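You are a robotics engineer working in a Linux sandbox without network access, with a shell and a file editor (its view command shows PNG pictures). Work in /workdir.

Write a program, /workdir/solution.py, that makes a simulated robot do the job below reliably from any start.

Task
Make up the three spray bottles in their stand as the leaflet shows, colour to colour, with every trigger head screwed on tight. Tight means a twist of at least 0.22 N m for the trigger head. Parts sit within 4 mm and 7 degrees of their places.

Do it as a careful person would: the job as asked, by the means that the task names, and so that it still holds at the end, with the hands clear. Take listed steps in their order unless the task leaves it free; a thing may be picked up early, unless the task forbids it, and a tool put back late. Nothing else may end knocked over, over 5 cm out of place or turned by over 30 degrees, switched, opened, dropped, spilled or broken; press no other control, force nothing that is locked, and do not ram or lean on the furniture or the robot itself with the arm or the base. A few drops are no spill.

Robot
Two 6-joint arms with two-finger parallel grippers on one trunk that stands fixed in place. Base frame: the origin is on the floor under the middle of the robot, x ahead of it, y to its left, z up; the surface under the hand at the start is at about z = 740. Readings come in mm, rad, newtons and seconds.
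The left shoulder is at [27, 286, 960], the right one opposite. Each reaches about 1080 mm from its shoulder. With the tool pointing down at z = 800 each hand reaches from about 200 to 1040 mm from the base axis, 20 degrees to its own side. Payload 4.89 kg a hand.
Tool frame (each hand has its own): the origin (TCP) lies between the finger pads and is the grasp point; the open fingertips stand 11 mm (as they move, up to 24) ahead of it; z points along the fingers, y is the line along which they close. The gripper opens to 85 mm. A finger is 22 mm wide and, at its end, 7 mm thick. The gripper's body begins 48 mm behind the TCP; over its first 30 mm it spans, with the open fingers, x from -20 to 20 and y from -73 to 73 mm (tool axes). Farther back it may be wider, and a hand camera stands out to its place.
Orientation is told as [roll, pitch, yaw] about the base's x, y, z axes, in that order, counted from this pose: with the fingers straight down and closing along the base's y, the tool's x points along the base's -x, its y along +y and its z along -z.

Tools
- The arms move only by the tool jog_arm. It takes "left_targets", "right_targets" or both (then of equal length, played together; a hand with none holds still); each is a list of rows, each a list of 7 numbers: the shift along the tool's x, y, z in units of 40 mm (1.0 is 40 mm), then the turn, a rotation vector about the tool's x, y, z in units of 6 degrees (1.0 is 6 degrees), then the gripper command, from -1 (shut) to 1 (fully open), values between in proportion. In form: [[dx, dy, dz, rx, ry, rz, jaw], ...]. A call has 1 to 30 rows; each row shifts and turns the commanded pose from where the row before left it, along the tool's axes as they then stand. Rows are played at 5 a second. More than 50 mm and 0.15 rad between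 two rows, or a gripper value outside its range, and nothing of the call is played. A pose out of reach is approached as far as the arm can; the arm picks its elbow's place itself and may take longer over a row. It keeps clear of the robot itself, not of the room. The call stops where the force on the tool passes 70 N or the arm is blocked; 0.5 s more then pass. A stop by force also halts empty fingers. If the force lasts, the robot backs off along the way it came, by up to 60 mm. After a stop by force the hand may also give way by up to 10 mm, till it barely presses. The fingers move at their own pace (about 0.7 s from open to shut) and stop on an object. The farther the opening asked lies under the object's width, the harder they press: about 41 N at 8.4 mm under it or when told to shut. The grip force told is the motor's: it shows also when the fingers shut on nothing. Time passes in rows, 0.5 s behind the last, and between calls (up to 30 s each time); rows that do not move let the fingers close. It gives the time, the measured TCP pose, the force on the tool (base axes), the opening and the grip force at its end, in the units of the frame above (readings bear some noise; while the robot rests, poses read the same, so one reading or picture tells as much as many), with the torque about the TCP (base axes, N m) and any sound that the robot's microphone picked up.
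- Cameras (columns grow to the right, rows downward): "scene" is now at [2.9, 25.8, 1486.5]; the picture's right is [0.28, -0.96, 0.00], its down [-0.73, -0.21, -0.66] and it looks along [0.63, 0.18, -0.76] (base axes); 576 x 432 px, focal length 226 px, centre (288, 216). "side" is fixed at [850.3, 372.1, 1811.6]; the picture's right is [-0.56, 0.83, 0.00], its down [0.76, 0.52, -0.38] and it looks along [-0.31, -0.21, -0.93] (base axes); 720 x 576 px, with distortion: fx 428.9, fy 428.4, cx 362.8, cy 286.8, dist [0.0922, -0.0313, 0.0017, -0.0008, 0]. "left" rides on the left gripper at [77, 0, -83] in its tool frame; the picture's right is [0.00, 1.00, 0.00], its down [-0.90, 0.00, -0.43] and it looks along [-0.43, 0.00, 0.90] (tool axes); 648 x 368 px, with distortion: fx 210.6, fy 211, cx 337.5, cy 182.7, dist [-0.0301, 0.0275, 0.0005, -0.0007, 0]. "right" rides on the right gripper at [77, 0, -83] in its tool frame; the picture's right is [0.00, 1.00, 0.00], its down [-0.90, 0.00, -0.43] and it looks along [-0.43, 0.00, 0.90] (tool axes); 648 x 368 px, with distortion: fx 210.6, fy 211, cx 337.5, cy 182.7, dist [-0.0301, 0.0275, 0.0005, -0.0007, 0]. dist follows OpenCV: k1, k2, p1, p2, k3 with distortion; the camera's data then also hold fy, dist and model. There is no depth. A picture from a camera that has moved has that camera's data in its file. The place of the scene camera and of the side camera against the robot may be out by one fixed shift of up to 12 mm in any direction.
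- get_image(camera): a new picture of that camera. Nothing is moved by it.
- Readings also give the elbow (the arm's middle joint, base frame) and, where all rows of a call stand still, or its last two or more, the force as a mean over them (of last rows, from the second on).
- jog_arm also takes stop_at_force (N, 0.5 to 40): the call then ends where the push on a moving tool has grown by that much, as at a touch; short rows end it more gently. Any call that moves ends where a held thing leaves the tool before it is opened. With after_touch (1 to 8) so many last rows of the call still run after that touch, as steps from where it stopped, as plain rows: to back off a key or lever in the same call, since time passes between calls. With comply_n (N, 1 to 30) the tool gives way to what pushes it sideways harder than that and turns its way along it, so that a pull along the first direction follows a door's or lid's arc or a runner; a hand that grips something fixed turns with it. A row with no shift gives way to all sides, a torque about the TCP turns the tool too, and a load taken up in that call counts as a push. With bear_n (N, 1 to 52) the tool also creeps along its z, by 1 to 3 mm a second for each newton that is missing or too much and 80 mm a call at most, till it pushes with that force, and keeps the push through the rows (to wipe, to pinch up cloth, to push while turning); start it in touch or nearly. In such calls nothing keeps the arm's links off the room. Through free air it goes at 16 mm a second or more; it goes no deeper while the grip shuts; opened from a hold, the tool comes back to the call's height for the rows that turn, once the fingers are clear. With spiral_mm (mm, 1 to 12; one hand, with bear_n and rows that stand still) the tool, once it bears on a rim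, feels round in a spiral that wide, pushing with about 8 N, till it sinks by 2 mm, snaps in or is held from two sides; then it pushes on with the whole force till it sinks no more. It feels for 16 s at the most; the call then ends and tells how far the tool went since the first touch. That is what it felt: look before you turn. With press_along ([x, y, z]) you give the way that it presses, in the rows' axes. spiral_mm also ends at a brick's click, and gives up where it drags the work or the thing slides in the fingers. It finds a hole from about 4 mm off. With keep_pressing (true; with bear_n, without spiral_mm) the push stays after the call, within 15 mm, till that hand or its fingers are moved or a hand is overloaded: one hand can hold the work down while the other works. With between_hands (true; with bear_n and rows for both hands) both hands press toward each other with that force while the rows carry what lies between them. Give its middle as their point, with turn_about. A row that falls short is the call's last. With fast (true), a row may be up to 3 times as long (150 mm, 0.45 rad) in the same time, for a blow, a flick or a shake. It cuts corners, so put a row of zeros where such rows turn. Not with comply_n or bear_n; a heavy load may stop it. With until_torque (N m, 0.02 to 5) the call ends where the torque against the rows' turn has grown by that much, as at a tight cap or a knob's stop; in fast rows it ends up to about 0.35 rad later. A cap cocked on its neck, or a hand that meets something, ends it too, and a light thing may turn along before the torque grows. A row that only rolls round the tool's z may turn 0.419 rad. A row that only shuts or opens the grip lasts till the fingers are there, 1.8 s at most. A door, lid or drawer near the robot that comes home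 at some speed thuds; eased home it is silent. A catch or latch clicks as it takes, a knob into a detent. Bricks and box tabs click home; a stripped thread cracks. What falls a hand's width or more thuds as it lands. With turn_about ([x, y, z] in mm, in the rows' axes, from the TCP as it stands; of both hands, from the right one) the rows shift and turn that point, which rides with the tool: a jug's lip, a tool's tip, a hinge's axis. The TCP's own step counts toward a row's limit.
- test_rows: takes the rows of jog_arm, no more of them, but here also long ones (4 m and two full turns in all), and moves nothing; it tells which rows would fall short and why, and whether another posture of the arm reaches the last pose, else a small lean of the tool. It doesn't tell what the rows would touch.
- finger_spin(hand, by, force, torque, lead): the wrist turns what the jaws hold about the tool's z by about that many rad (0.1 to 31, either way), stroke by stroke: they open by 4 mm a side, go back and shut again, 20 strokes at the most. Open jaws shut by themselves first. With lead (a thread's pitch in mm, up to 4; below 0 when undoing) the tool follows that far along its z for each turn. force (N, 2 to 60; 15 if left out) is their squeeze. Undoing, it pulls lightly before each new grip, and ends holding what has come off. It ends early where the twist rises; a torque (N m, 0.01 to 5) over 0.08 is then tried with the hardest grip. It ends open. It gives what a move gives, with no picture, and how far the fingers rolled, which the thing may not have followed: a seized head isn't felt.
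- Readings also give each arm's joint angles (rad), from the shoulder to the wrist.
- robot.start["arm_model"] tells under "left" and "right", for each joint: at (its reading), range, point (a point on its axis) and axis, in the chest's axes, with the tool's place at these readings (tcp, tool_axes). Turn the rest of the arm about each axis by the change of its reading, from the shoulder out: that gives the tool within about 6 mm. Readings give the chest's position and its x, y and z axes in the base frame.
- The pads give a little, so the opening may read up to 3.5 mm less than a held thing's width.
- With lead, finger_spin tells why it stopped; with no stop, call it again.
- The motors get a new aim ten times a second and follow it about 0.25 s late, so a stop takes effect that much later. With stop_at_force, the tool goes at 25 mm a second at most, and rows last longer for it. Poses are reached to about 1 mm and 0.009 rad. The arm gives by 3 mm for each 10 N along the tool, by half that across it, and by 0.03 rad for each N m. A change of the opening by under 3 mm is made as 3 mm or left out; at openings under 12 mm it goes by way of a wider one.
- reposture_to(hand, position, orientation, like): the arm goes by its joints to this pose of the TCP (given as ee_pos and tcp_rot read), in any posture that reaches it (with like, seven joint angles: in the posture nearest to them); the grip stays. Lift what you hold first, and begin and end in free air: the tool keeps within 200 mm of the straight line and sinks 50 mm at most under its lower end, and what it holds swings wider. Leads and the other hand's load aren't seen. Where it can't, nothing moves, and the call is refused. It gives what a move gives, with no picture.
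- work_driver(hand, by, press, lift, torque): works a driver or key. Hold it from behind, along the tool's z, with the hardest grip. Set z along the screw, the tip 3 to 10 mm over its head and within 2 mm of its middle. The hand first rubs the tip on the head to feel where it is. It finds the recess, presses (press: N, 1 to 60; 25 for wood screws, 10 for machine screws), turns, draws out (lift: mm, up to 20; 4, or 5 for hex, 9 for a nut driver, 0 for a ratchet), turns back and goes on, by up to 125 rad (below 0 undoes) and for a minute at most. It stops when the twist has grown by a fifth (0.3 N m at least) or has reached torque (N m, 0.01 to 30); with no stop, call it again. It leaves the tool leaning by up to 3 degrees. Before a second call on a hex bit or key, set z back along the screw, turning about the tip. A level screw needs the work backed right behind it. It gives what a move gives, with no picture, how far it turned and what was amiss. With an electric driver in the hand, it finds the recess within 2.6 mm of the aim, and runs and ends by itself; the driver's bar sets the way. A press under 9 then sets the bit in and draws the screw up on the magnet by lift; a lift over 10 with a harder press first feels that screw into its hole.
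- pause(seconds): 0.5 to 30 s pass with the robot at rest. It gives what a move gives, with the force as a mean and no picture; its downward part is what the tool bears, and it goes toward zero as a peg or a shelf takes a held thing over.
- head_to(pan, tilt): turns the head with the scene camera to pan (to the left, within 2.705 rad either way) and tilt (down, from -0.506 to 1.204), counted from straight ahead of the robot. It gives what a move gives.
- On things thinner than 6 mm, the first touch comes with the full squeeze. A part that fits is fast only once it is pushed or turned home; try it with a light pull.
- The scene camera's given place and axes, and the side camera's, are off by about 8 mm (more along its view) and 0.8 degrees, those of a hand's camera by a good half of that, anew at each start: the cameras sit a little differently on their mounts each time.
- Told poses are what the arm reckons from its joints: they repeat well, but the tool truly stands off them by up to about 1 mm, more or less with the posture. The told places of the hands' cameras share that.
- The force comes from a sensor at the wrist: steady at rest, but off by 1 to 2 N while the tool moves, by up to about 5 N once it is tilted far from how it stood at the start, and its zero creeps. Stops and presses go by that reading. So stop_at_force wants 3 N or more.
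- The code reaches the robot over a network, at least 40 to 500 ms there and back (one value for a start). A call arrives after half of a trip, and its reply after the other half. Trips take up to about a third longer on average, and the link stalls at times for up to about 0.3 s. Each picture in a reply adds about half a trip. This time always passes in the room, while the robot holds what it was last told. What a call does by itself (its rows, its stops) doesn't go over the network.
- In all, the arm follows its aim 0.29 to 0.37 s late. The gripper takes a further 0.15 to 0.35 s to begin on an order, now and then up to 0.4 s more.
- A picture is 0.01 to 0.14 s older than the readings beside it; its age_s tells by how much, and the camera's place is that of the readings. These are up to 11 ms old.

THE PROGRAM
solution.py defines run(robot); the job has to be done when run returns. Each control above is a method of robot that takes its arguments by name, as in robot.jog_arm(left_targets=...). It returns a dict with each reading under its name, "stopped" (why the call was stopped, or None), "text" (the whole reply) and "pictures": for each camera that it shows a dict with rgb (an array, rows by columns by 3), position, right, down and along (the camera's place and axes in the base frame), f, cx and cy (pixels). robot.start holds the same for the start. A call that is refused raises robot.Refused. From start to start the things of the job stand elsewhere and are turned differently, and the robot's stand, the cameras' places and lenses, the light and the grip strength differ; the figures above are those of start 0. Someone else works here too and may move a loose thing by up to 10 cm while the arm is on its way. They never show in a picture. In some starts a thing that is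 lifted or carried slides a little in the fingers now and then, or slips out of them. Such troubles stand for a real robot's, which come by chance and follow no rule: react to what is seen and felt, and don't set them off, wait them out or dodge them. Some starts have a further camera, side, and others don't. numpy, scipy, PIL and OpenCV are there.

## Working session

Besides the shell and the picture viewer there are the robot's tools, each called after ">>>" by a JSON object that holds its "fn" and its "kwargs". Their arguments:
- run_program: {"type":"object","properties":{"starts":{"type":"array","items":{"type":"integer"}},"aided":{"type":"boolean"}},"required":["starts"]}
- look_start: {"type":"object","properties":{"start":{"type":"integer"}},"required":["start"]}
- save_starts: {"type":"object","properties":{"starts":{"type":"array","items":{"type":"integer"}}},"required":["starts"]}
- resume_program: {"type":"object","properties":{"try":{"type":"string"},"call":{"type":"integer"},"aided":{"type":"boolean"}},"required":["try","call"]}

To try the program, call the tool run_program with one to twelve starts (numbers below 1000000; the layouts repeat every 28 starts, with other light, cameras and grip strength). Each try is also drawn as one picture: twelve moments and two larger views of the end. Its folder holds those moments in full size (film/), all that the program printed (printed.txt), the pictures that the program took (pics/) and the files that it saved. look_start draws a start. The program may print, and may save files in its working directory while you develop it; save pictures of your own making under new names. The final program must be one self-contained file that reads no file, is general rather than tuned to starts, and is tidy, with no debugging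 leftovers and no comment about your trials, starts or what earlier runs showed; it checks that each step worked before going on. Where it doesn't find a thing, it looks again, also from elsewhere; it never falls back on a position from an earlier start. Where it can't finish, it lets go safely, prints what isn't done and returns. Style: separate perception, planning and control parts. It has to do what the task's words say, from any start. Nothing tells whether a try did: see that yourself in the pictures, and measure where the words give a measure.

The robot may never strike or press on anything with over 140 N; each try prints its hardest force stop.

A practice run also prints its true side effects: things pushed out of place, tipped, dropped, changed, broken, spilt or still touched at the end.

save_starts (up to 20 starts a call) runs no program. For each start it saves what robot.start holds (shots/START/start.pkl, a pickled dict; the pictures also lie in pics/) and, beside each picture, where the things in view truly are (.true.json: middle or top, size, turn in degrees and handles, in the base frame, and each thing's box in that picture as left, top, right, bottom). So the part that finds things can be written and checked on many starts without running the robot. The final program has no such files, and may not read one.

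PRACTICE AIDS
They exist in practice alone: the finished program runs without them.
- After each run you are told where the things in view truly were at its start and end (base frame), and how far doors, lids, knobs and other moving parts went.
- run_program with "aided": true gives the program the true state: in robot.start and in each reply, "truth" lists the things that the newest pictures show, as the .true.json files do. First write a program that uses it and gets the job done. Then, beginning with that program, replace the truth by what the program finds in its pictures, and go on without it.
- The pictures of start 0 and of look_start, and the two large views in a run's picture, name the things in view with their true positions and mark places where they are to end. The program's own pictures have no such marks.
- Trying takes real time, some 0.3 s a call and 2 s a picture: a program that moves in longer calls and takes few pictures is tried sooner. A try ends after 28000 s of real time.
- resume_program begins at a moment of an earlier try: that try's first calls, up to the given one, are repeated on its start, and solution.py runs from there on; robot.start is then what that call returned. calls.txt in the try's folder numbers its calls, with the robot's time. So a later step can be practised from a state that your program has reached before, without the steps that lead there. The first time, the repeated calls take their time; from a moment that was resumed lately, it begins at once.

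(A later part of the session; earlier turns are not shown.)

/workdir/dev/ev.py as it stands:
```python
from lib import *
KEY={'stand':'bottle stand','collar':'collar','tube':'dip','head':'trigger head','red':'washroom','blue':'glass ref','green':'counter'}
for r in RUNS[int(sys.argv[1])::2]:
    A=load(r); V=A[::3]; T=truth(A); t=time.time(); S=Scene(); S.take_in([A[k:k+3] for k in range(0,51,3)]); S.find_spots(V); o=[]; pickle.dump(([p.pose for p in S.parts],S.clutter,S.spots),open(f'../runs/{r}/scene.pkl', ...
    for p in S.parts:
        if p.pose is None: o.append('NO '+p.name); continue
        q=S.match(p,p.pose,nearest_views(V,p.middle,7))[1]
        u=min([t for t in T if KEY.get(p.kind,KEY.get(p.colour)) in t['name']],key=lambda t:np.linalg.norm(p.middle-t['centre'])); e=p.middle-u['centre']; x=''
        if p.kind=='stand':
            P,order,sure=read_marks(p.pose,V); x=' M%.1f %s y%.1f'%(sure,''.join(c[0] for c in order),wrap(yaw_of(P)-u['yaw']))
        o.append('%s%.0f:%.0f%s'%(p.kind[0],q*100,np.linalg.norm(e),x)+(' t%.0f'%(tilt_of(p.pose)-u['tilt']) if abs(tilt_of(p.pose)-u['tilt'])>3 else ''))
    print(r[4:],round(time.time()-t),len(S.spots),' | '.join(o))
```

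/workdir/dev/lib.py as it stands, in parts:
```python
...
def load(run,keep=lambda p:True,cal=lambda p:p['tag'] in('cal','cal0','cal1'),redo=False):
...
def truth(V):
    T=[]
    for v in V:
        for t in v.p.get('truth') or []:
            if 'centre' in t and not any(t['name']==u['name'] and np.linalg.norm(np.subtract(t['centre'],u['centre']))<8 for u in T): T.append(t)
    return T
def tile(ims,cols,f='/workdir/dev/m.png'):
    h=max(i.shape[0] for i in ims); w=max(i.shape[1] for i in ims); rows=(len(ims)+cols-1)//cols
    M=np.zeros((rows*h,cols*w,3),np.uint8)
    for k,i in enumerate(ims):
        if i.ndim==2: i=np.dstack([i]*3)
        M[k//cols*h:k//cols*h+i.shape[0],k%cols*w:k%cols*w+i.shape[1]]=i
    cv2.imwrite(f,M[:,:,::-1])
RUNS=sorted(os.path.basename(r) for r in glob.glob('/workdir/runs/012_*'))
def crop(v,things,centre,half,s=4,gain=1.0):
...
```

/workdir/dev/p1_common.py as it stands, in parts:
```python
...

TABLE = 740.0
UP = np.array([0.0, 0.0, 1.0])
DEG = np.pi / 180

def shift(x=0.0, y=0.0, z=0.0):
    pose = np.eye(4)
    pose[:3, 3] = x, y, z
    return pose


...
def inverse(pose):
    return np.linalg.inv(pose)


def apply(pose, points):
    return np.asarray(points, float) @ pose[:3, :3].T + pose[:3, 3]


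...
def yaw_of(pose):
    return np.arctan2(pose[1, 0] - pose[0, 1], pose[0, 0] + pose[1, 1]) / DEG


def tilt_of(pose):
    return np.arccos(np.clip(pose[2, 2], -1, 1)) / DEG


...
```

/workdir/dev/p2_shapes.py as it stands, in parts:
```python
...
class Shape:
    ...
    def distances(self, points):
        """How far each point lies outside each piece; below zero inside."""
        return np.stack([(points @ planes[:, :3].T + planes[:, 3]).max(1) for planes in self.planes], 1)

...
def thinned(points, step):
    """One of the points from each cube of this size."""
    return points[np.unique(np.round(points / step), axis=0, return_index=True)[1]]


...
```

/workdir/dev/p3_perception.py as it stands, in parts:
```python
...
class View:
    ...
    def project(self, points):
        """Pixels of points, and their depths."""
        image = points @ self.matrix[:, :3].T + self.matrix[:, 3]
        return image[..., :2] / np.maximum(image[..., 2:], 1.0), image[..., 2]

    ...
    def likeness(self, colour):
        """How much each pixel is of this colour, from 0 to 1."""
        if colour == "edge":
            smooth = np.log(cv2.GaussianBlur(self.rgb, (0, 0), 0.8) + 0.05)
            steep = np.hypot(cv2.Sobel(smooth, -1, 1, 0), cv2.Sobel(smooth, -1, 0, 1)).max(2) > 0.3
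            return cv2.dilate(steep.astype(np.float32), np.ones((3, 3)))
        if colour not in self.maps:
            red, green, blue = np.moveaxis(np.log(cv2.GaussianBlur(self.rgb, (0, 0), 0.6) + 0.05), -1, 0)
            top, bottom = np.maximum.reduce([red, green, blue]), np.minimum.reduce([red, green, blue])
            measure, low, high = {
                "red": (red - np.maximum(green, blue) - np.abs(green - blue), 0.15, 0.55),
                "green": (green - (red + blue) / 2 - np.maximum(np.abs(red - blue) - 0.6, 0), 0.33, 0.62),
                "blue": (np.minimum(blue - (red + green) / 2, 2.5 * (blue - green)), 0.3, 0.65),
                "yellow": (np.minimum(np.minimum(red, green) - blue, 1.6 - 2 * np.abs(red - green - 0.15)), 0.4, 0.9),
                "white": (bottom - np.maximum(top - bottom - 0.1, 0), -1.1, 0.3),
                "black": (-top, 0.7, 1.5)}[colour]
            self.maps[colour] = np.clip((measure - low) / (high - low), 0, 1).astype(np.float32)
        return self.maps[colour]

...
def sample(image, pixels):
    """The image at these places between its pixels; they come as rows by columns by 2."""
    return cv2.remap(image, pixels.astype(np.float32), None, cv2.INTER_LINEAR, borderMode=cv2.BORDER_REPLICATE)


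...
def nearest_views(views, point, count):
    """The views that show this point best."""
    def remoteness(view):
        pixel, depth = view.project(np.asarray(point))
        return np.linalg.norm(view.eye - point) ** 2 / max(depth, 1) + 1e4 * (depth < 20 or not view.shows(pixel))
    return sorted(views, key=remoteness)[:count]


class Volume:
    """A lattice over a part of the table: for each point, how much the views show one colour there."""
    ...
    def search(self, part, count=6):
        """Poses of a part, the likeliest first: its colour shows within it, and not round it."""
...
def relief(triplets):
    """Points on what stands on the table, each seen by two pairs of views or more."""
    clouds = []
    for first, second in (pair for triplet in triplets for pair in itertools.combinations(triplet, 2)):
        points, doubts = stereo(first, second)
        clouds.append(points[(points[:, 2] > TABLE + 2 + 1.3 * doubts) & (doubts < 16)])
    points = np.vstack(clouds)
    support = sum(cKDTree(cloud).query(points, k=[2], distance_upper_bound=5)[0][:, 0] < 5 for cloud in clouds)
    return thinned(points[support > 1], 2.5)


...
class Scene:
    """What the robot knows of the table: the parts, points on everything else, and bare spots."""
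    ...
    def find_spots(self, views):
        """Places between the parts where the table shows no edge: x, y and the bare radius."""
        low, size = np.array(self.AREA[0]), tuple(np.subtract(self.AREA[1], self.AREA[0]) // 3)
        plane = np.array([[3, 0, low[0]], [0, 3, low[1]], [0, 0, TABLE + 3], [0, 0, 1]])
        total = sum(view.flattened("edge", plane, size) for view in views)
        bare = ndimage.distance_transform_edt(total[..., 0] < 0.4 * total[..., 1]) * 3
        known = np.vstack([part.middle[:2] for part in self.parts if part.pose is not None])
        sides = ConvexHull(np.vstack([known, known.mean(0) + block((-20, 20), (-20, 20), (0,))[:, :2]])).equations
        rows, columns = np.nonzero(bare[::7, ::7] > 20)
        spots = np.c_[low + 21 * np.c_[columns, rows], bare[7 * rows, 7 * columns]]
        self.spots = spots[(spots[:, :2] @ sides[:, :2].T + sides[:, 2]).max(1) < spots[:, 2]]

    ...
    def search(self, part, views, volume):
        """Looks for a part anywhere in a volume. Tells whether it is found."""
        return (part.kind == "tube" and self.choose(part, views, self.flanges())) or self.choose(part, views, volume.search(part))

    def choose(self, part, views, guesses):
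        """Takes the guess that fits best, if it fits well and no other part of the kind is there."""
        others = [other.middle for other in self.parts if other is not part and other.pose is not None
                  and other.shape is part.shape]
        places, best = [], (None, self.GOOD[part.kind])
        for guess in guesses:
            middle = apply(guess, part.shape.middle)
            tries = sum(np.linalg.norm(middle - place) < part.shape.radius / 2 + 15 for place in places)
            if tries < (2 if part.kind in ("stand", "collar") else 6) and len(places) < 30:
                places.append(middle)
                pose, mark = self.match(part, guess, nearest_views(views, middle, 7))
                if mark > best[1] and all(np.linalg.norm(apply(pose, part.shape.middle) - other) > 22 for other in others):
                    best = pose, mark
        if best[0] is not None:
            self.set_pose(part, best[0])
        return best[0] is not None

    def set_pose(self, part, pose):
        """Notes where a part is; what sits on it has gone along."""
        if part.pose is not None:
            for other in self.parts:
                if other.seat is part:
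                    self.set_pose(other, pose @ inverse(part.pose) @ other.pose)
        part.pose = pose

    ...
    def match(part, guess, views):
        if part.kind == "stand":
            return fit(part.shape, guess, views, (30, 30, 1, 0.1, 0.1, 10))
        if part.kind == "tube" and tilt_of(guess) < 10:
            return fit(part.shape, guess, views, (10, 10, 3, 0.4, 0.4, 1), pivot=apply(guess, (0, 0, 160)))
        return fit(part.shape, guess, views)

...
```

View /workdir/start0/pics/000_side.png

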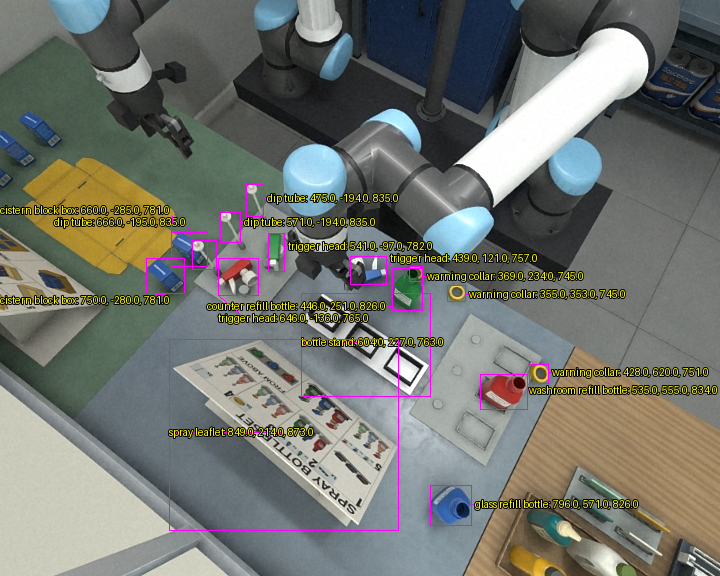

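```bash
cd /workdir; df -h . | tail -1; du -sh runs; ls runs/009_start0 runs/009_start0/pics | head -30; tail -5 runs/009_start0/calls.txt | cut -c1-300; for r in 007 008 009; do echo == $r; cut -c1-230 runs/${r}_start0/printed.txt | tail -32; done
```

```text
/dev/vda        252G  2.6G   79G   4% /
1.1G	runs
runs/009_start0:
calls.txt
film
film.png
pics
printed.txt
shots.pkl
solution.py

runs/009_start0/pics:
175_right.json
175_right.png
176_right.json
176_right.png
203_right.json
203_right.png
204_right.json
204_right.png
234_right.json
234_right.png
235_right.json
235_right.png
261_right.json
261_right.png
262_right.json
262_right.png
246 492.8 s jog_arm
247 493.9 s jog_arm
248 496.1 s jog_arm
249 500.5 s jog_arm
250 502.5 s jog_arm
== 007
on 136.1 [602.9, 112.4, 937.6] [ 0.  -0.1  0.2] F [0.6, 0.2, -0.3] T [-0.04, 0.09, 0.0] o 43.2 40.6 stopped in row 2 (left hand): the force on the tool changed by as much 
('warning collar', [601.0, 113.0, 899.0], 59.0, 0)
grip 155.4 [475.4, -192.3, 935.1] [ 0.4  0.1 -0.4] F [-0.2, -0.5, 0.3] T [0.07, -0.03, 0.03] o 10.1 27.1  
lift 157.1 [474.2, -192.2, 1130.3] [ 0.4  0.  -0.4] F [-0.1, 0.0, -0.4] T [0.0, 0.0, 0.0] o 10.1 27.3  
('dip tube', [474.0, -192.0, 1030.0], -90.0, 1)
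in 165.2 [582.6, 259.3, 1060.9] [ 0.9 -0.5  0.1] F [0.0, -0.5, 0.3] T [0.07, 0.0, 0.02] o 10.1 26.3  
('dip tube', [587.0, 258.0, 840.0], -92.0, 1)
grip 178.3 [570.7, -194.2, 934.2] [-0.4  0.1  0.2] F [-0.6, -0.5, 0.1] T [0.08, -0.1, 0.02] o 10.1 27.0  
lift 180.1 [570.3, -195.1, 1129.6] [-0.4  0.   0.2] F [0.0, -0.2, 0.0] T [0.03, 0.0, 0.01] o 10.1 27.1  
('dip tube', [571.0, -195.0, 1031.0], -90.0, 0)
in 188.7 [603.7, 225.9, 965.3] [-1.1  0.   0.2] F [0.2, -2.3, 0.7] T [-0.32, 0.07, 0.0] o 11.5 23.8 stopped in row 2 (right hand): the force on the tool changed by as muc 
('dip tube', [603.0, 201.0, 863.0], -90.0, 14)
grip 200.4 [665.0, -195.0, 934.9] [-0.5  0.2 -0.3] F [-0.3, -0.2, 0.5] T [0.05, -0.06, 0.02] o 10.1 18.2  
lift 202.1 [665.4, -196.5, 1130.0] [-0.5  0.2 -0.3] F [0.4, 0.0, -0.5] T [0.02, 0.05, 0.01] o 10.1 18.5  
('dip tube', [666.0, -196.0, 1031.0], -90.0, 0)
in 211.6 [602.2, 112.5, 953.4] [-0.3  0.3 -0.3] F [0.4, -0.1, 0.2] T [0.04, 0.06, 0.04] o 10.1 19.1 stopped in row 2 (right hand): the force on the tool changed by as muc 
('dip tube', [602.0, 112.0, 854.0], -91.0, 0)
grip 223.0 [527.1, -107.0, 806.7] [ 0.   0.  35.3] F [0.1, 0.1, 0.4] T [0.02, 0.01, 0.01] o 28.1 41.3  
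('trigger head', [542.0, -96.0, 1025.0], 125.0, 0)
on 236.2 [601.8, 111.7, 970.7] [  0.    0.2 150. ] F [0.4, 0.2, 1.0] T [-0.06, -0.03, 0.02] o 28.1 40.9 stopped in row 2 (right hand): the force on the tool changed by as muc 
('trigger head', [586.0, 121.0, 946.0], -120.0, 1)
turn 237.5 [601.7, 112.0, 970.5] [1.000e-01 3.000e-01 1.197e+02] F [-0.3, -1.3, 3.8] T [-0.07, 0.05, 0.05] o 28.1 40.8  
turn 238.7 [602.1, 111.9, 970.0] [ 0.1  0.1 89.8] F [-0.1, -0.8, 4.1] T [-0.02, 0.11, 0.04] o 28.1 40.9  
turn 239.9 [602.1, 112.1, 969.8] [ 0.1  0.1 59.9] F [-0.4, -0.5, 3.9] T [-0.01, 0.08, 0.06] o 28.1 41.3  
turn 241.1 [601.9, 112.3, 969.5] [ 0.1  0.  29.7] F [-0.7, -0.8, 5.9] T [-0.01, 0.05, 0.04] o 28.1 40.5  
turn 242.2 [601.6, 111.9, 969.4] [ 0.2  0.  -0.4] F [-0.1, 0.3, 4.8] T [0.1, 0.09, 0.06] o 28.1 40.9  
turn 243.4 [601.8, 111.9, 969.3] [  0.2   0.  -30.1] F [-0.8, 0.8, 4.6] T [0.04, -0.05, 0.06] o 28.1 40.8  
turn 244.6 [601.7, 112.0, 969.1] [  0.3   0.1 -60.3] F [-0.1, 1.1, 6.3] T [0.0, 0.1, 0.05] o 28.1 40.7  
turn 245.7 [602.1, 112.2, 968.9] [  0.2   0.1 -90.3] F [-0.2, 0.4, 4.1] T [0.09, 0.01, 0.04] o 28.1 41.2  
turn 246.9 [602.4, 112.8, 968.5] [   0.3    0.  -120.2] F [0.2, 0.1, 6.2] T [-0.05, 0.07, 0.04] o 28.1 40.8  
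turn 248.1 [602.5, 112.2, 968.5] [ 2.000e-01  1.000e-01 -1.413e+02] F [0.1, 0.6, 5.5] T [-0.1, 0.06, 0.06] o 28.1 40.9  
('trigger head', [588.0, 101.0, 943.0], -51.0, 1)
== 008
dict_keys(['stopped', 'text', 't', 'left_ee_pos', 'left_tcp_rot', 'left_ft_force', 'left_ft_torque', 'left_opening', 'left_grasp_force', 'left_joint angles', 'left_elbow', 'right_ee_pos', 'right_tcp_rot', 'right_ft_force', 'right_
regrip 262.0 [602.3, 111.9, 968.2] [ 0.1  0.1 38.7] F [-0.3, 0.3, 0.3] T [-0.05, -0.08, 0.03] o 28.1 41.0  
turn 263.8 [602.0, 112.0, 967.9] [0.  0.1 8.6] F [-0.3, 0.6, 4.5] T [0.03, 0.04, 0.06] o 28.1 40.9  
turn 265.6 [602.2, 111.6, 967.8] [  0.2   0.1 -21.2] F [-0.3, 0.6, 6.1] T [0.04, 0.08, 0.05] o 28.1 40.9  
turn 267.3 [601.9, 112.2, 967.4] [  0.1   0.  -51.4] F [-0.3, 0.3, 6.0] T [-0.03, 0.02, 0.05] o 28.1 40.6  
turn 269.2 [602.4, 112.1, 967.2] [  0.    0.1 -81.3] F [-0.4, 0.4, 4.2] T [-0.04, -0.07, 0.04] o 28.1 41.0  
turn 271.0 [602.3, 112.2, 966.9] [   0.1    0.  -111.1] F [-0.1, 0.3, 5.8] T [-0.04, 0.07, 0.06] o 28.1 40.8  
turn 272.7 [602.4, 111.6, 966.5] [   0.     0.1 -140.9] F [0.2, 1.2, 6.2] T [0.02, 0.12, 0.03] o 28.1 40.3  
regrip 285.8 [602.5, 111.2, 966.8] [ 0.   0.1 38.9] F [-0.2, 0.5, 0.6] T [-0.05, -0.06, 0.03] o 28.1 40.9  
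turn 287.5 [602.6, 111.9, 966.6] [-0.2  0.2  8.8] F [-0.5, 0.0, 5.7] T [-0.11, 0.11, 0.04] o 28.1 40.8  
turn 289.3 [603.0, 111.7, 966.5] [ -0.2   0.2 -21. ] F [-0.8, 0.7, 5.6] T [0.0, 0.09, 0.06] o 28.1 40.3  
turn 291.0 [602.7, 112.0, 966.2] [ -0.2   0.  -51.1] F [-0.2, -0.1, 5.1] T [-0.05, 0.1, 0.06] o 28.1 41.0  
turn 292.8 [602.9, 112.2, 965.8] [ -0.2  -0.1 -81.1] F [-0.4, 0.7, 7.4] T [-0.12, 0.06, 0.04] o 28.1 41.2  
turn 294.6 [603.2, 112.1, 965.6] [  -0.2   -0.2 -110.9] F [-0.8, 0.0, 7.1] T [-0.09, 0.08, 0.05] o 28.1 41.0  
turn 296.3 [602.8, 112.1, 965.3] [   0.    -0.1 -141.2] F [0.2, 0.3, 5.5] T [-0.06, 0.1, 0.04] o 28.1 40.7  
regrip 309.4 [602.3, 111.7, 965.2] [ 0.2 -0.1 39. ] F [0.3, 0.3, 0.1] T [0.03, 0.1, 0.02] o 28.1 40.8  
turn 311.2 [602.5, 111.9, 964.9] [ 0.1 -0.1  8.9] F [-0.3, -0.4, 5.7] T [-0.03, 0.09, 0.04] o 28.1 40.6  
turn 312.9 [602.7, 111.7, 964.7] [  0.1  -0.1 -21. ] F [-0.5, -1.1, 7.7] T [-0.22, 0.07, 0.04] o 28.1 40.0  
turn 314.6 [602.9, 111.7, 964.6] [  0.1  -0.2 -41.7] F [0.1, -0.1, 0.3] T [-0.03, 0.0, 0.0] o 28.1 41.1 stopped in row 5 (right hand): the torque grew by the amount asked; th 
('trigger head', [590.0, 122.0, 940.0], -132.0, 0) ('counter refill bottle', [602.0, 112.0, 839.0], -89.0, 0) ('bottle stand', [604.0, 227.0, 763.0], -91.0, 0)
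step 316.8 [602.8, 111.9, 964.6] [  0.1  -0.3 -44.1] F [0.2, 0.1, -0.1] T [0.03, -0.05, 0.02] o 28.1 41.3  
('trigger head', [591.0, 123.0, 940.0], -134.0, 0) ('counter refill bottle', [603.0, 112.0, 839.0], -92.0, 0) ('bottle stand', [604.0, 227.0, 763.0], -91.0, 0)
step 319.0 [602.8, 111.9, 964.6] [  0.1  -0.2 -47.3] F [-0.3, -0.2, 0.3] T [0.05, 0.03, 0.03] o 28.1 40.7  
('trigger head', [592.0, 124.0, 940.0], -137.0, 0) ('counter refill bottle', [602.0, 112.0, 839.0], -95.0, 0) ('bottle stand', [604.0, 227.0, 763.0], -91.0, 0)
step 321.2 [602.7, 112.1, 964.6] [  0.1  -0.2 -49.4] F [0.1, 0.5, -0.4] T [-0.07, 0.0, 0.57] o 28.1 40.6  
('trigger head', [592.0, 124.0, 940.0], -139.0, 0) ('counter refill bottle', [602.0, 112.0, 839.0], -97.0, 0) ('bottle stand', [604.0, 227.0, 763.0], -91.0, 0)
step 323.4 [602.6, 112.1, 964.6] [  0.   -0.3 -51.8] F [0.1, -0.1, -0.2] T [-0.03, 0.01, 0.77] o 28.1 41.1  
('trigger head', [592.0, 125.0, 940.0], -142.0, 0) ('counter refill bottle', [602.0, 112.0, 839.0], -97.0, 0) ('bottle stand', [604.0, 227.0, 763.0], -91.0, 0)
step 325.5 [602.5, 112.1, 964.6] [  0.   -0.3 -54.7] F [0.0, -0.5, -0.2] T [0.05, 0.0, 0.89] o 28.1 40.6  
('trigger head', [593.0, 125.0, 940.0], -144.0, 0) ('counter refill bottle', [602.0, 112.0, 839.0], -97.0, 0) ('bottle stand', [604.0, 227.0, 763.0], -91.0, 0)
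('trigger head', [592.0, 125.0, 940.0], -143.0, 0) ('counter refill bottle', [602.0, 112.0, 839.0], -95.0, 0) ('bottle stand', [604.0, 227.0, 763.0], -91.0, 0)
== 009
on 240.3 [601.6, 112.0, 970.6] [ 0.  -0.1 60.2] F [-0.2, 0.0, 1.4] T [-0.03, -0.01, 0.01] o 28.1 40.9 stopped in row 2 (right hand): the force on the tool changed by as muc 
('trigger head', [611.0, 128.0, 946.0], 150.0, 0) ('counter refill bottle', [602.0, 113.0, 839.0], -90.0, 0)
turn 201.5 246.1 [602.9, 111.1, 969.3] [  -0.2    0.2 -141.3] F [0.1, -0.5, 4.1] T [-0.03, 0.03, 0.06] o 28.1 40.5  
turn 381.3 263.2 [602.8, 111.1, 967.8] [  -0.6    0.2 -141.1] F [-0.5, 1.9, 6.2] T [0.35, 0.2, 0.06] o 28.1 40.7  
turn 561.9 282.6 [603.6, 111.1, 966.6] [  -0.7   -0.3 -141.3] F [-2.2, 1.0, 5.9] T [0.23, 0.27, 0.04] o 28.1 40.6  
turn 733.0 300.4 [602.9, 111.3, 965.0] [  -0.4   -0.1 -132.4] F [-0.3, 0.5, 0.4] T [0.01, 0.0, 0.0] o 28.1 40.5 stopped in row 19 (right hand): the torque grew by the amount asked; t 
stopped in row 19 (right hand): the torque grew by the amount asked; the commanded pose is now the measured one
('trigger head', [613.0, 123.0, 940.0], 138.0, 0) ('counter refill bottle', [602.0, 111.0, 839.0], -90.0, 0)
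back 442.8 307.4 [603.4, 111.5, 967.6] [ -0.1  -0.2 157.8] F [0.0, 0.2, -0.2] T [0.02, -0.06, -0.03] o 28.1 41.0  
back 263.0 324.4 [603.4, 111.6, 969.1] [  0.1  -0.6 157.6] F [-1.7, 0.8, -0.1] T [0.1, 0.46, -0.04] o 28.1 40.5  
back 82.9 341.4 [603.6, 111.3, 970.6] [  0.5  -0.5 157.8] F [-1.2, -0.7, 0.5] T [0.0, 0.35, -0.02] o 28.1 40.8  
back -97.2 357.8 [603.3, 111.1, 971.7] [ -0.1   0.  157.9] F [0.0, 0.0, -0.6] T [0.03, -0.01, 0.03] o 28.1 40.9  
off 359.8 [603.8, 111.4, 1002.1] [ -0.1  -0.1 157.9] F [0.2, -0.4, -0.8] T [0.08, 0.04, -0.01] o 28.1 40.6  
on 364.8 [602.7, 111.5, 971.2] [  0.2   0.  119.9] F [0.4, 0.2, 1.4] T [-0.05, 0.04, 0.01] o 28.1 40.8 stopped in row 2 (right hand): the force on the tool changed by as muc 
('trigger head', [595.0, 125.0, 946.0], -150.0, 0) ('counter refill bottle', [603.0, 111.0, 839.0], -88.0, 0)
turn 261.2 371.8 [602.7, 110.3, 968.7] [  -0.1    0.  -141.3] F [0.0, 0.1, 4.7] T [-0.08, -0.07, 0.03] o 28.1 41.1  
turn 441.4 391.4 [603.6, 110.2, 967.8] [  -0.4    0.2 -141.3] F [0.5, 2.9, 5.5] T [0.32, 0.05, 0.04] o 28.1 41.0  
turn 620.9 408.5 [603.2, 110.2, 966.0] [  -0.6    0.2 -141. ] F [-0.7, 2.7, 4.0] T [0.32, 0.12, 0.05] o 28.1 40.5  
turn 734.1 426.9 [603.1, 110.0, 965.1] [ -0.4   0.2 -74.2] F [0.5, 0.2, 0.5] T [0.11, 0.03, 0.0] o 28.1 41.0 stopped in row 14 (right hand): the torque grew by the amount asked; t 
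stopped in row 14 (right hand): the torque grew by the amount asked; the commanded pose is now the measured one
('trigger head', [598.0, 126.0, 940.0], -164.0, 0) ('counter refill bottle', [602.0, 111.0, 839.0], -87.0, 0)
back 503.9 432.7 [603.2, 110.8, 967.0] [  0.   -0.4 156. ] F [0.3, 0.7, 0.9] T [0.28, 0.12, -0.03] o 28.1 40.5  
back 323.8 449.7 [603.0, 110.9, 968.3] [  0.   -0.3 156.2] F [-0.8, 0.3, 0.8] T [0.21, 0.38, -0.01] o 28.1 41.0  
back 144.0 466.9 [602.8, 111.0, 970.4] [ -0.2  -0.4 156.2] F [-0.2, 1.5, 0.5] T [0.36, 0.2, -0.01] o 28.1 40.5  
back -35.8 483.5 [602.7, 110.4, 971.9] [  0.    0.1 156.2] F [0.5, 0.3, -0.3] T [-0.02, 0.07, 0.01] o 28.1 41.0  
back -216.0 500.5 [602.2, 111.1, 973.4] [  0.2  -0.1 156.4] F [0.7, -0.3, -0.2] T [0.07, 0.09, 0.0] o 28.1 41.5  
off 502.5 [602.0, 111.0, 1003.1] [  0.2  -0.1 156.3] F [0.6, -0.6, -0.1] T [0.08, 0.06, 0.01] o 28.1 40.9  
```

```bash
cd /workdir/dev; python - <<'E'
import re
s=open('p3_perception.py').read()
old=s[s.index("    def choose(self, part, views, guesses):"):s.index("    def set_pose(self, part, pose):")]
new='''    def choose(self, part, views, guesses):
        """Takes the guess that fits best, if it fits well and no other part is there."""
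        places, best = [], (None, self.GOOD[part.kind])
        for guess in guesses:
            middle = apply(guess, part.shape.middle)
            tries = sum(np.linalg.norm(middle - place) < part.shape.radius / 2 + 15 for place in places)
            if tries < (2 if part.kind in ("stand", "collar") else 6) and len(places) < 42 and self.vacant(part, guess):
                places.append(middle)
                pose, mark = self.match(part, guess, nearest_views(views, middle, 7))
                if mark > best[1] and self.vacant(part, pose):
                    best = pose, mark
        if best[0] is not None:
            sunk = max(TABLE - apply(best[0], part.shape.vertices)[:, 2].min(), 0)
            self.set_pose(part, shift(z=sunk) @ best[0])
        return best[0] is not None

    def vacant(self, part, pose):
        """Whether no other part of its colour is where this one would be."""
        middle = apply(pose, part.shape.middle)[None]
        return all(other.shape.distances(apply(inverse(other.pose), middle)).min() > 17 for other in self.parts
                   if other is not part and other.pose is not None and other.colour == part.colour and not part.seat)

'''
s=s.replace(old,new)
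s=s.replace("total[..., 0] < 0.4 * total[..., 1]","total[..., 0] < 0.55 * total[..., 1]")
s=s.replace("    return thinned(points[support > 1], 2.5)","    return thinned(points[(support > 1) & (points[:, 0] > TABLE_EDGE) & (points[:, 2] < TABLE + 300)], 2.5)")
open('p3_perception.py','w').write(s)
s=open('p1_common.py').read()
s=s.replace("TABLE = 740.0\n","TABLE = 740.0\nTABLE_EDGE = 185.0\n")
open('p1_common.py','w').write(s)
E
export OMP_NUM_THREADS=1; (python ev.py 0 > o0.txt 2>&1 &  python ev.py 1 > o1.txt 2>&1; wait); cat o0.txt o1.txt
```

```text
start11 39 170 s70:1 M0.1 rbg y0.3 | b66:3 | b60:1 | b66:2 | h65:2 | h61:0 | h52:2 | c79:0 | c70:0 | c67:1 | t49:1 | t47:2 | t45:2
start19 38 131 s65:0 M1.1 rbg y-0.1 | b71:1 | b72:1 | b60:1 | h64:1 | h59:2 | h49:1 | c77:2 | c72:1 | c56:2 | t45:1 | t43:1 | t42:1
start25 41 161 s74:2 M1.5 rbg y0.5 | b75:3 | b76:3 | b60:1 | h64:2 | h64:0 | h55:2 | c78:2 | c73:3 | c72:2 | t46:1 | t43:1 | t43:2
start4 44 211 s64:1 M4.3 rbg y0.1 | b73:3 | b74:2 | b74:2 | h62:2 | h59:2 | h49:3 | c77:2 | c74:2 | c67:2 | t45:3 | t47:3 | t44:2
start8 47 132 s67:1 M0.0 rbg y0.2 | b73:2 | b78:1 | b63:0 | h65:1 | h66:2 | h55:1 | c77:3 | c65:2 | c64:2 t4 | t48:1 | t47:2 | t45:1
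start12 40 212 s70:1 M0.4 rbg y0.4 | b73:1 | b75:1 | b59:1 | h66:2 | h66:2 | h49:1 | c72:1 | c72:1 | c67:1 | t49:0 | t48:1 | t47:2
start22 39 166 s68:1 M0.6 rbg y0.4 | b76:2 | b80:1 | b74:1 | h67:2 | h61:2 | h63:2 | c76:1 | c73:1 | c56:2 t5 | t48:2 | t47:2 | t43:2
start27 40 242 s75:0 M0.6 rbg y0.2 | b70:2 | b54:1 | b69:2 | h62:1 | h65:1 | NO green head | c74:1 | c69:2 t3 | c65:1 | t47:1 | t44:1 | t44:1
start5 44 202 s78:1 M0.2 rbg y-0.3 | b74:1 | b63:1 | b63:1 | h66:2 | h62:2 | h52:1 | c72:1 | c71:1 | c71:1 | t46:2 | t45:1 | t43:1
start9 42 172 s65:1 M1.4 rbg y-0.3 | b69:2 | b61:1 | b57:1 | h72:3 | h63:1 | NO green head | c68:2 | c65:4 t9 | c63:2 | t48:2 | t46:2 | t42:2
```

```bash
cd /workdir/dev; cat > t.py <<'E'
from lib import *
for r in ['012_start9','012_start27']:
    A=load(r); V=A[::3]; T=truth(A); S=Scene(); P,S.clutter,S.spots=pickle.load(open(f'../runs/{r}/scene.pkl','rb'))
    for p,q in zip(S.parts,P): p.pose=q
    h=S.heads['green']; t=[t for t in T if 'trigger head' in t['name'] and t['tilt']==0 and 'board' not in t['name']]; print([(u['name'],u['centre']) for u in t])
    vol=Volume(V,*S.AREA); G=vol.search(h); places=[]
    for i,g in enumerate(G):
        m=apply(g,h.shape.middle); tries=sum(np.linalg.norm(m-p)<h.shape.radius/2+15 for p in places)
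        if tries<6 and len(places)<42 and S.vacant(h,g):
            places.append(m); pose,mark=S.match(h,g,nearest_views(V,m,7)); print(i,m.round(),round(tilt_of(g)),round(yaw_of(g)),'%.2f'%mark,end=' | ')
    print()
E
python t.py
```

```text
[('trigger head', [647.0, -87.0, 782.0]), ('trigger head', [553.0, -94.0, 782.0])]
86 [ 555. -113.  777.] 0 0 0.35 | 104 [ 555. -110.  777.] 0 180 0.27 | 144 [ 555. -113.  777.] 0 -15 0.24 | 157 [ 558. -113.  777.] 0 -165 0.26 | 158 [ 555. -116.  777.] 0 15 0.36 | 172 [ 555. -110.  777.] 0 165 0.24 | 259 [816.  49. 777.] 0 105 0.08 | 260 [792.  46. 777.] 0 -75 0.10 | 261 [801.  46. 777.] 0 -45 0.11 | 
[('trigger head', [438.0, -98.0, 782.0])]
41 [ 441. -116.  777.] 0 -165 0.28 | 54 [ 441. -113.  777.] 0 180 0.39 | 56 [ 444. -125.  777.] 0 15 0.26 | 72 [ 441. -116.  777.] 0 0 0.31 | 103 [ 441. -119.  777.] 0 30 0.29 | 121 [ 444. -119.  777.] 0 -150 0.25 | 306 [ 429. -152.  761.] 94 45 0.09 | 
```

```bash
cd /workdir/dev; cat > t.py <<'E'
from lib import *
ims=[]
for r,c in [('012_start9',[553,-94,782]),('012_start27',[438,-98,782])]:
    A=load(r); V=A[::3]; N=nearest_views(V,np.array(c,float),6); a=[];b=[]
    for v in N:
        half=int(70*210/v.project(np.array(c,float))[1]); a.append(crop(v,[],c,half,100/half)); rgb=v.rgb; v.rgb=np.dstack([v.likeness('green')]*3); b.append(crop(v,[],c,half,100/half)); v.rgb=rgb
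    ims+=a+b
tile(ims,6)
E
python t.py
```

```text
(no output)
```

View /workdir/dev/m.png

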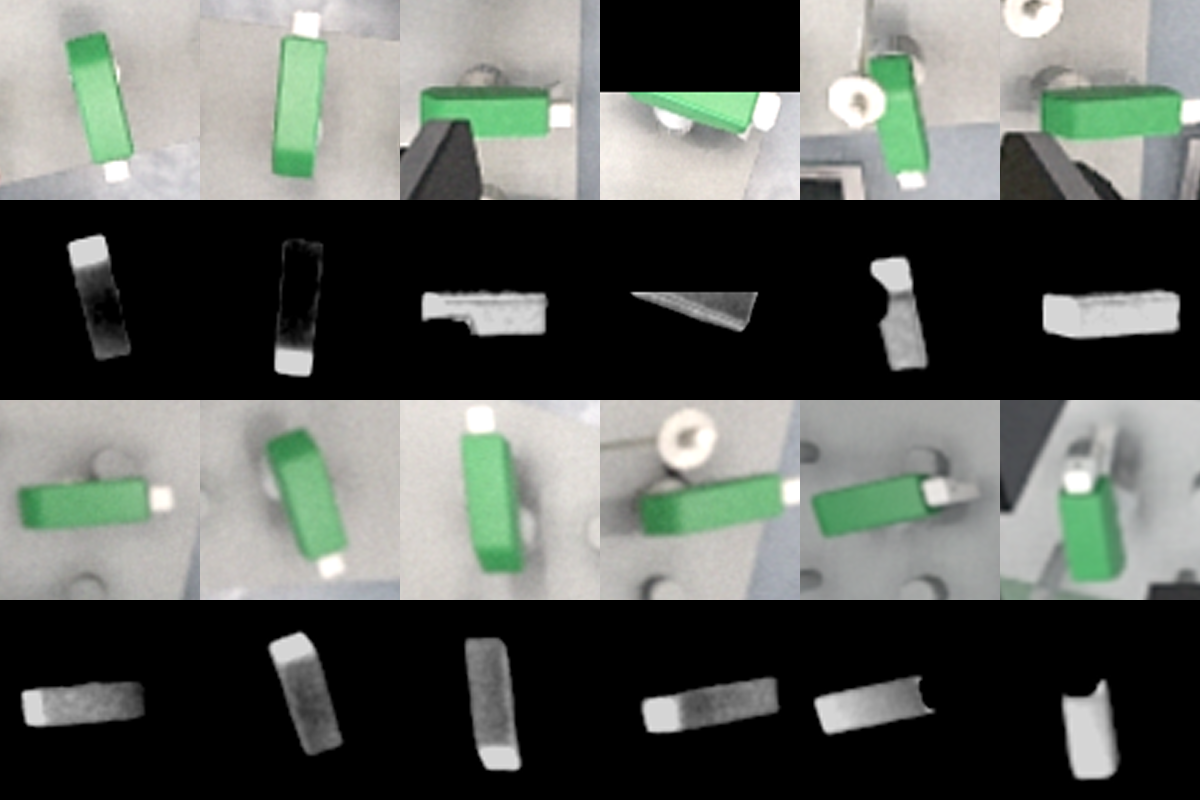

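```bash
cd /workdir/dev; cat > t.py <<'E'
from lib import *
for r in RUNS:
    A=load(r); V=A[::3]; S=Scene(); P,S.clutter,S.spots=pickle.load(open(f'../runs/{r}/scene.pkl','rb')); T=truth(A)
    o=[]
    def col(c,n=3):
        out=[]
        for v in nearest_views(V,np.array(c,float),n):
            q=sample(cv2.GaussianBlur(v.rgb,(0,0),1),v.project(np.array([c],float))[0][None])[0,0]; l=np.log(q+.05)
            out.append('%s %.2f/%.2f'%((q*100).round().astype(int),l[1]-(l[0]+l[2])/2,q[1]-(q[0]+q[2])/2))
        return ' '.join(out)
    t=[t for t in T if t['name']=='trigger head' and t['tilt']==0]
    print(r[9:],'H',col(np.add(t[-1]['centre'],[0,0,33])) if t else '','\n   T',col([330,-480,740],2),col([800,-450,740],2))
E
python t.py
```

```text
11 H  
   T [61 72 63] 0.14/0.10 [60 72 63] 0.15/0.10 [46 56 48] 0.15/0.09 [57 68 59] 0.14/0.10
12 H [111  37  35] -0.48/-0.36 [135  77  76] -0.26/-0.29 [123  69  67] -0.26/-0.26 
   T [63 73 64] 0.12/0.09 [51 59 52] 0.13/0.08 [91 85 79] 0.00/0.00 [103  97  91] 0.00/0.00
19 H [ 62 101  69] 0.41/0.35 [48 86 56] 0.47/0.34 [44 89 54] 0.55/0.40 
   T [68 66 66] -0.01/-0.00 [59 58 57] -0.00/-0.00 [21 33 45] 0.05/-0.00 [18 31 50] 0.00/-0.03
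22 H [55 96 63] 0.47/0.38 [49 88 57] 0.48/0.35 [47 94 58] 0.55/0.42 
   T [71 69 67] -0.00/-0.00 [58 57 55] -0.00/-0.00 [44 51 42] 0.14/0.07 [59 66 56] 0.13/0.08
25 H [ 47 100  59] 0.60/0.47 [58 97 64] 0.44/0.36 [ 73 108  78] 0.33/0.32 
   T [68 65 63] -0.01/-0.01 [53 50 48] -0.01/-0.01 [123  96  34] 0.36/0.17 [109  85  29] 0.37/0.16
27 H [44 79 49] 0.49/0.32 [55 88 59] 0.41/0.31 [58 98 64] 0.45/0.37 
   T [60 67 58] 0.12/0.08 [56 65 55] 0.15/0.10 [92 84 76] 0.01/0.00 [99 91 83] 0.01/0.01
4 H [52 87 57] 0.43/0.32 [51 88 56] 0.47/0.35 [48 90 56] 0.51/0.38 
   T [60 71 61] 0.15/0.10 [32 37 32] 0.12/0.05 [44 57 63] 0.07/0.03 [ 58  76 111] -0.05/-0.08
5 H [48 88 55] 0.50/0.36 [58 93 64] 0.40/0.32 [52 90 58] 0.46/0.35 
   T [63 71 62] 0.12/0.09 [58 68 58] 0.15/0.10 [88 81 74] 0.01/0.00 [97 90 83] 0.00/0.00
8 H  
   T [61 73 65] 0.14/0.10 [23 28 25] 0.13/0.04 [46 56 49] 0.15/0.09 [44 52 46] 0.15/0.08
9 H [ 74 106  75] 0.33/0.31 [ 76 104  75] 0.31/0.29 [44 95 54] 0.62/0.46 
   T [65 61 58] -0.01/-0.01 [50 47 45] -0.00/-0.00 [104  79  27] 0.35/0.14 [120  91  32] 0.34/0.15
```

```bash
cd /workdir/dev; sed -i 's/np.maximum(np.abs(red - blue) - 0.6, 0), 0.33, 0.62)/np.maximum(np.abs(red - blue) - 0.5, 0), 0.21, 0.43)/' p3_perception.py
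export OMP_NUM_THREADS=1; (python ev.py 0 > o0.txt 2>&1 &  python ev.py 1 > o1.txt 2>&1; wait); cat o0.txt o1.txt
```

```text
start11 43 170 s70:1 M0.1 rbg y0.3 | b66:3 | b60:1 | b69:1 | h65:2 | h61:0 | h60:2 | c79:0 | c70:0 | c67:1 | t49:1 | t47:2 | t45:2
start19 41 131 s65:0 M1.1 rbg y-0.1 | b71:1 | b72:1 | b71:1 | h64:1 | h59:2 | h71:1 | c77:2 | c72:1 | c56:2 | t45:1 | t43:1 | t42:1
start25 48 161 s74:2 M1.5 rbg y0.5 | b75:3 | b76:3 | b71:1 | h64:2 | h64:0 | h71:1 | c78:2 | c73:3 | c72:2 | t46:1 | t43:1 | t43:2
start4 46 211 s64:1 M4.3 rbg y0.1 | b73:3 | b74:2 | b76:2 | h62:2 | h59:2 | h68:2 | c77:2 | c74:2 | c67:2 | t45:3 | t47:3 | t44:2
start8 49 132 s67:1 M0.0 rbg y0.2 | b73:2 | b78:1 | b70:0 | h65:1 | h66:2 | h62:1 | c77:3 | c65:2 | c64:2 t4 | t48:1 | t47:2 | t45:1
start12 43 212 s70:1 M0.4 rbg y0.4 | b73:1 | b75:1 | b67:0 | h66:2 | h66:2 | h57:1 | c72:1 | c72:1 | c67:1 | t49:0 | t48:1 | t47:2
start22 43 166 s68:1 M0.6 rbg y0.4 | b76:2 | b80:1 | b81:1 | h67:2 | h61:2 | h77:2 | c76:1 | c73:1 | c56:2 t5 | t48:2 | t47:2 | t43:2
start27 48 242 s75:0 M0.6 rbg y0.2 | b70:2 | b54:1 | b77:2 | h62:1 | h65:1 | h67:2 | c74:1 | c69:2 t3 | c65:1 | t47:1 | t44:1 | t44:1
start5 47 202 s78:1 M0.2 rbg y-0.3 | b74:1 | b63:1 | b72:1 | h66:2 | h62:2 | h63:1 | c72:1 | c71:1 | c71:1 | t46:2 | t45:1 | t43:1
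start9 44 172 s65:1 M1.4 rbg y-0.3 | b69:2 | b61:1 | b68:1 | h72:3 | h63:1 | h70:1 | c68:2 | c65:4 t9 | c63:2 | t48:2 | t46:2 | t42:2
```

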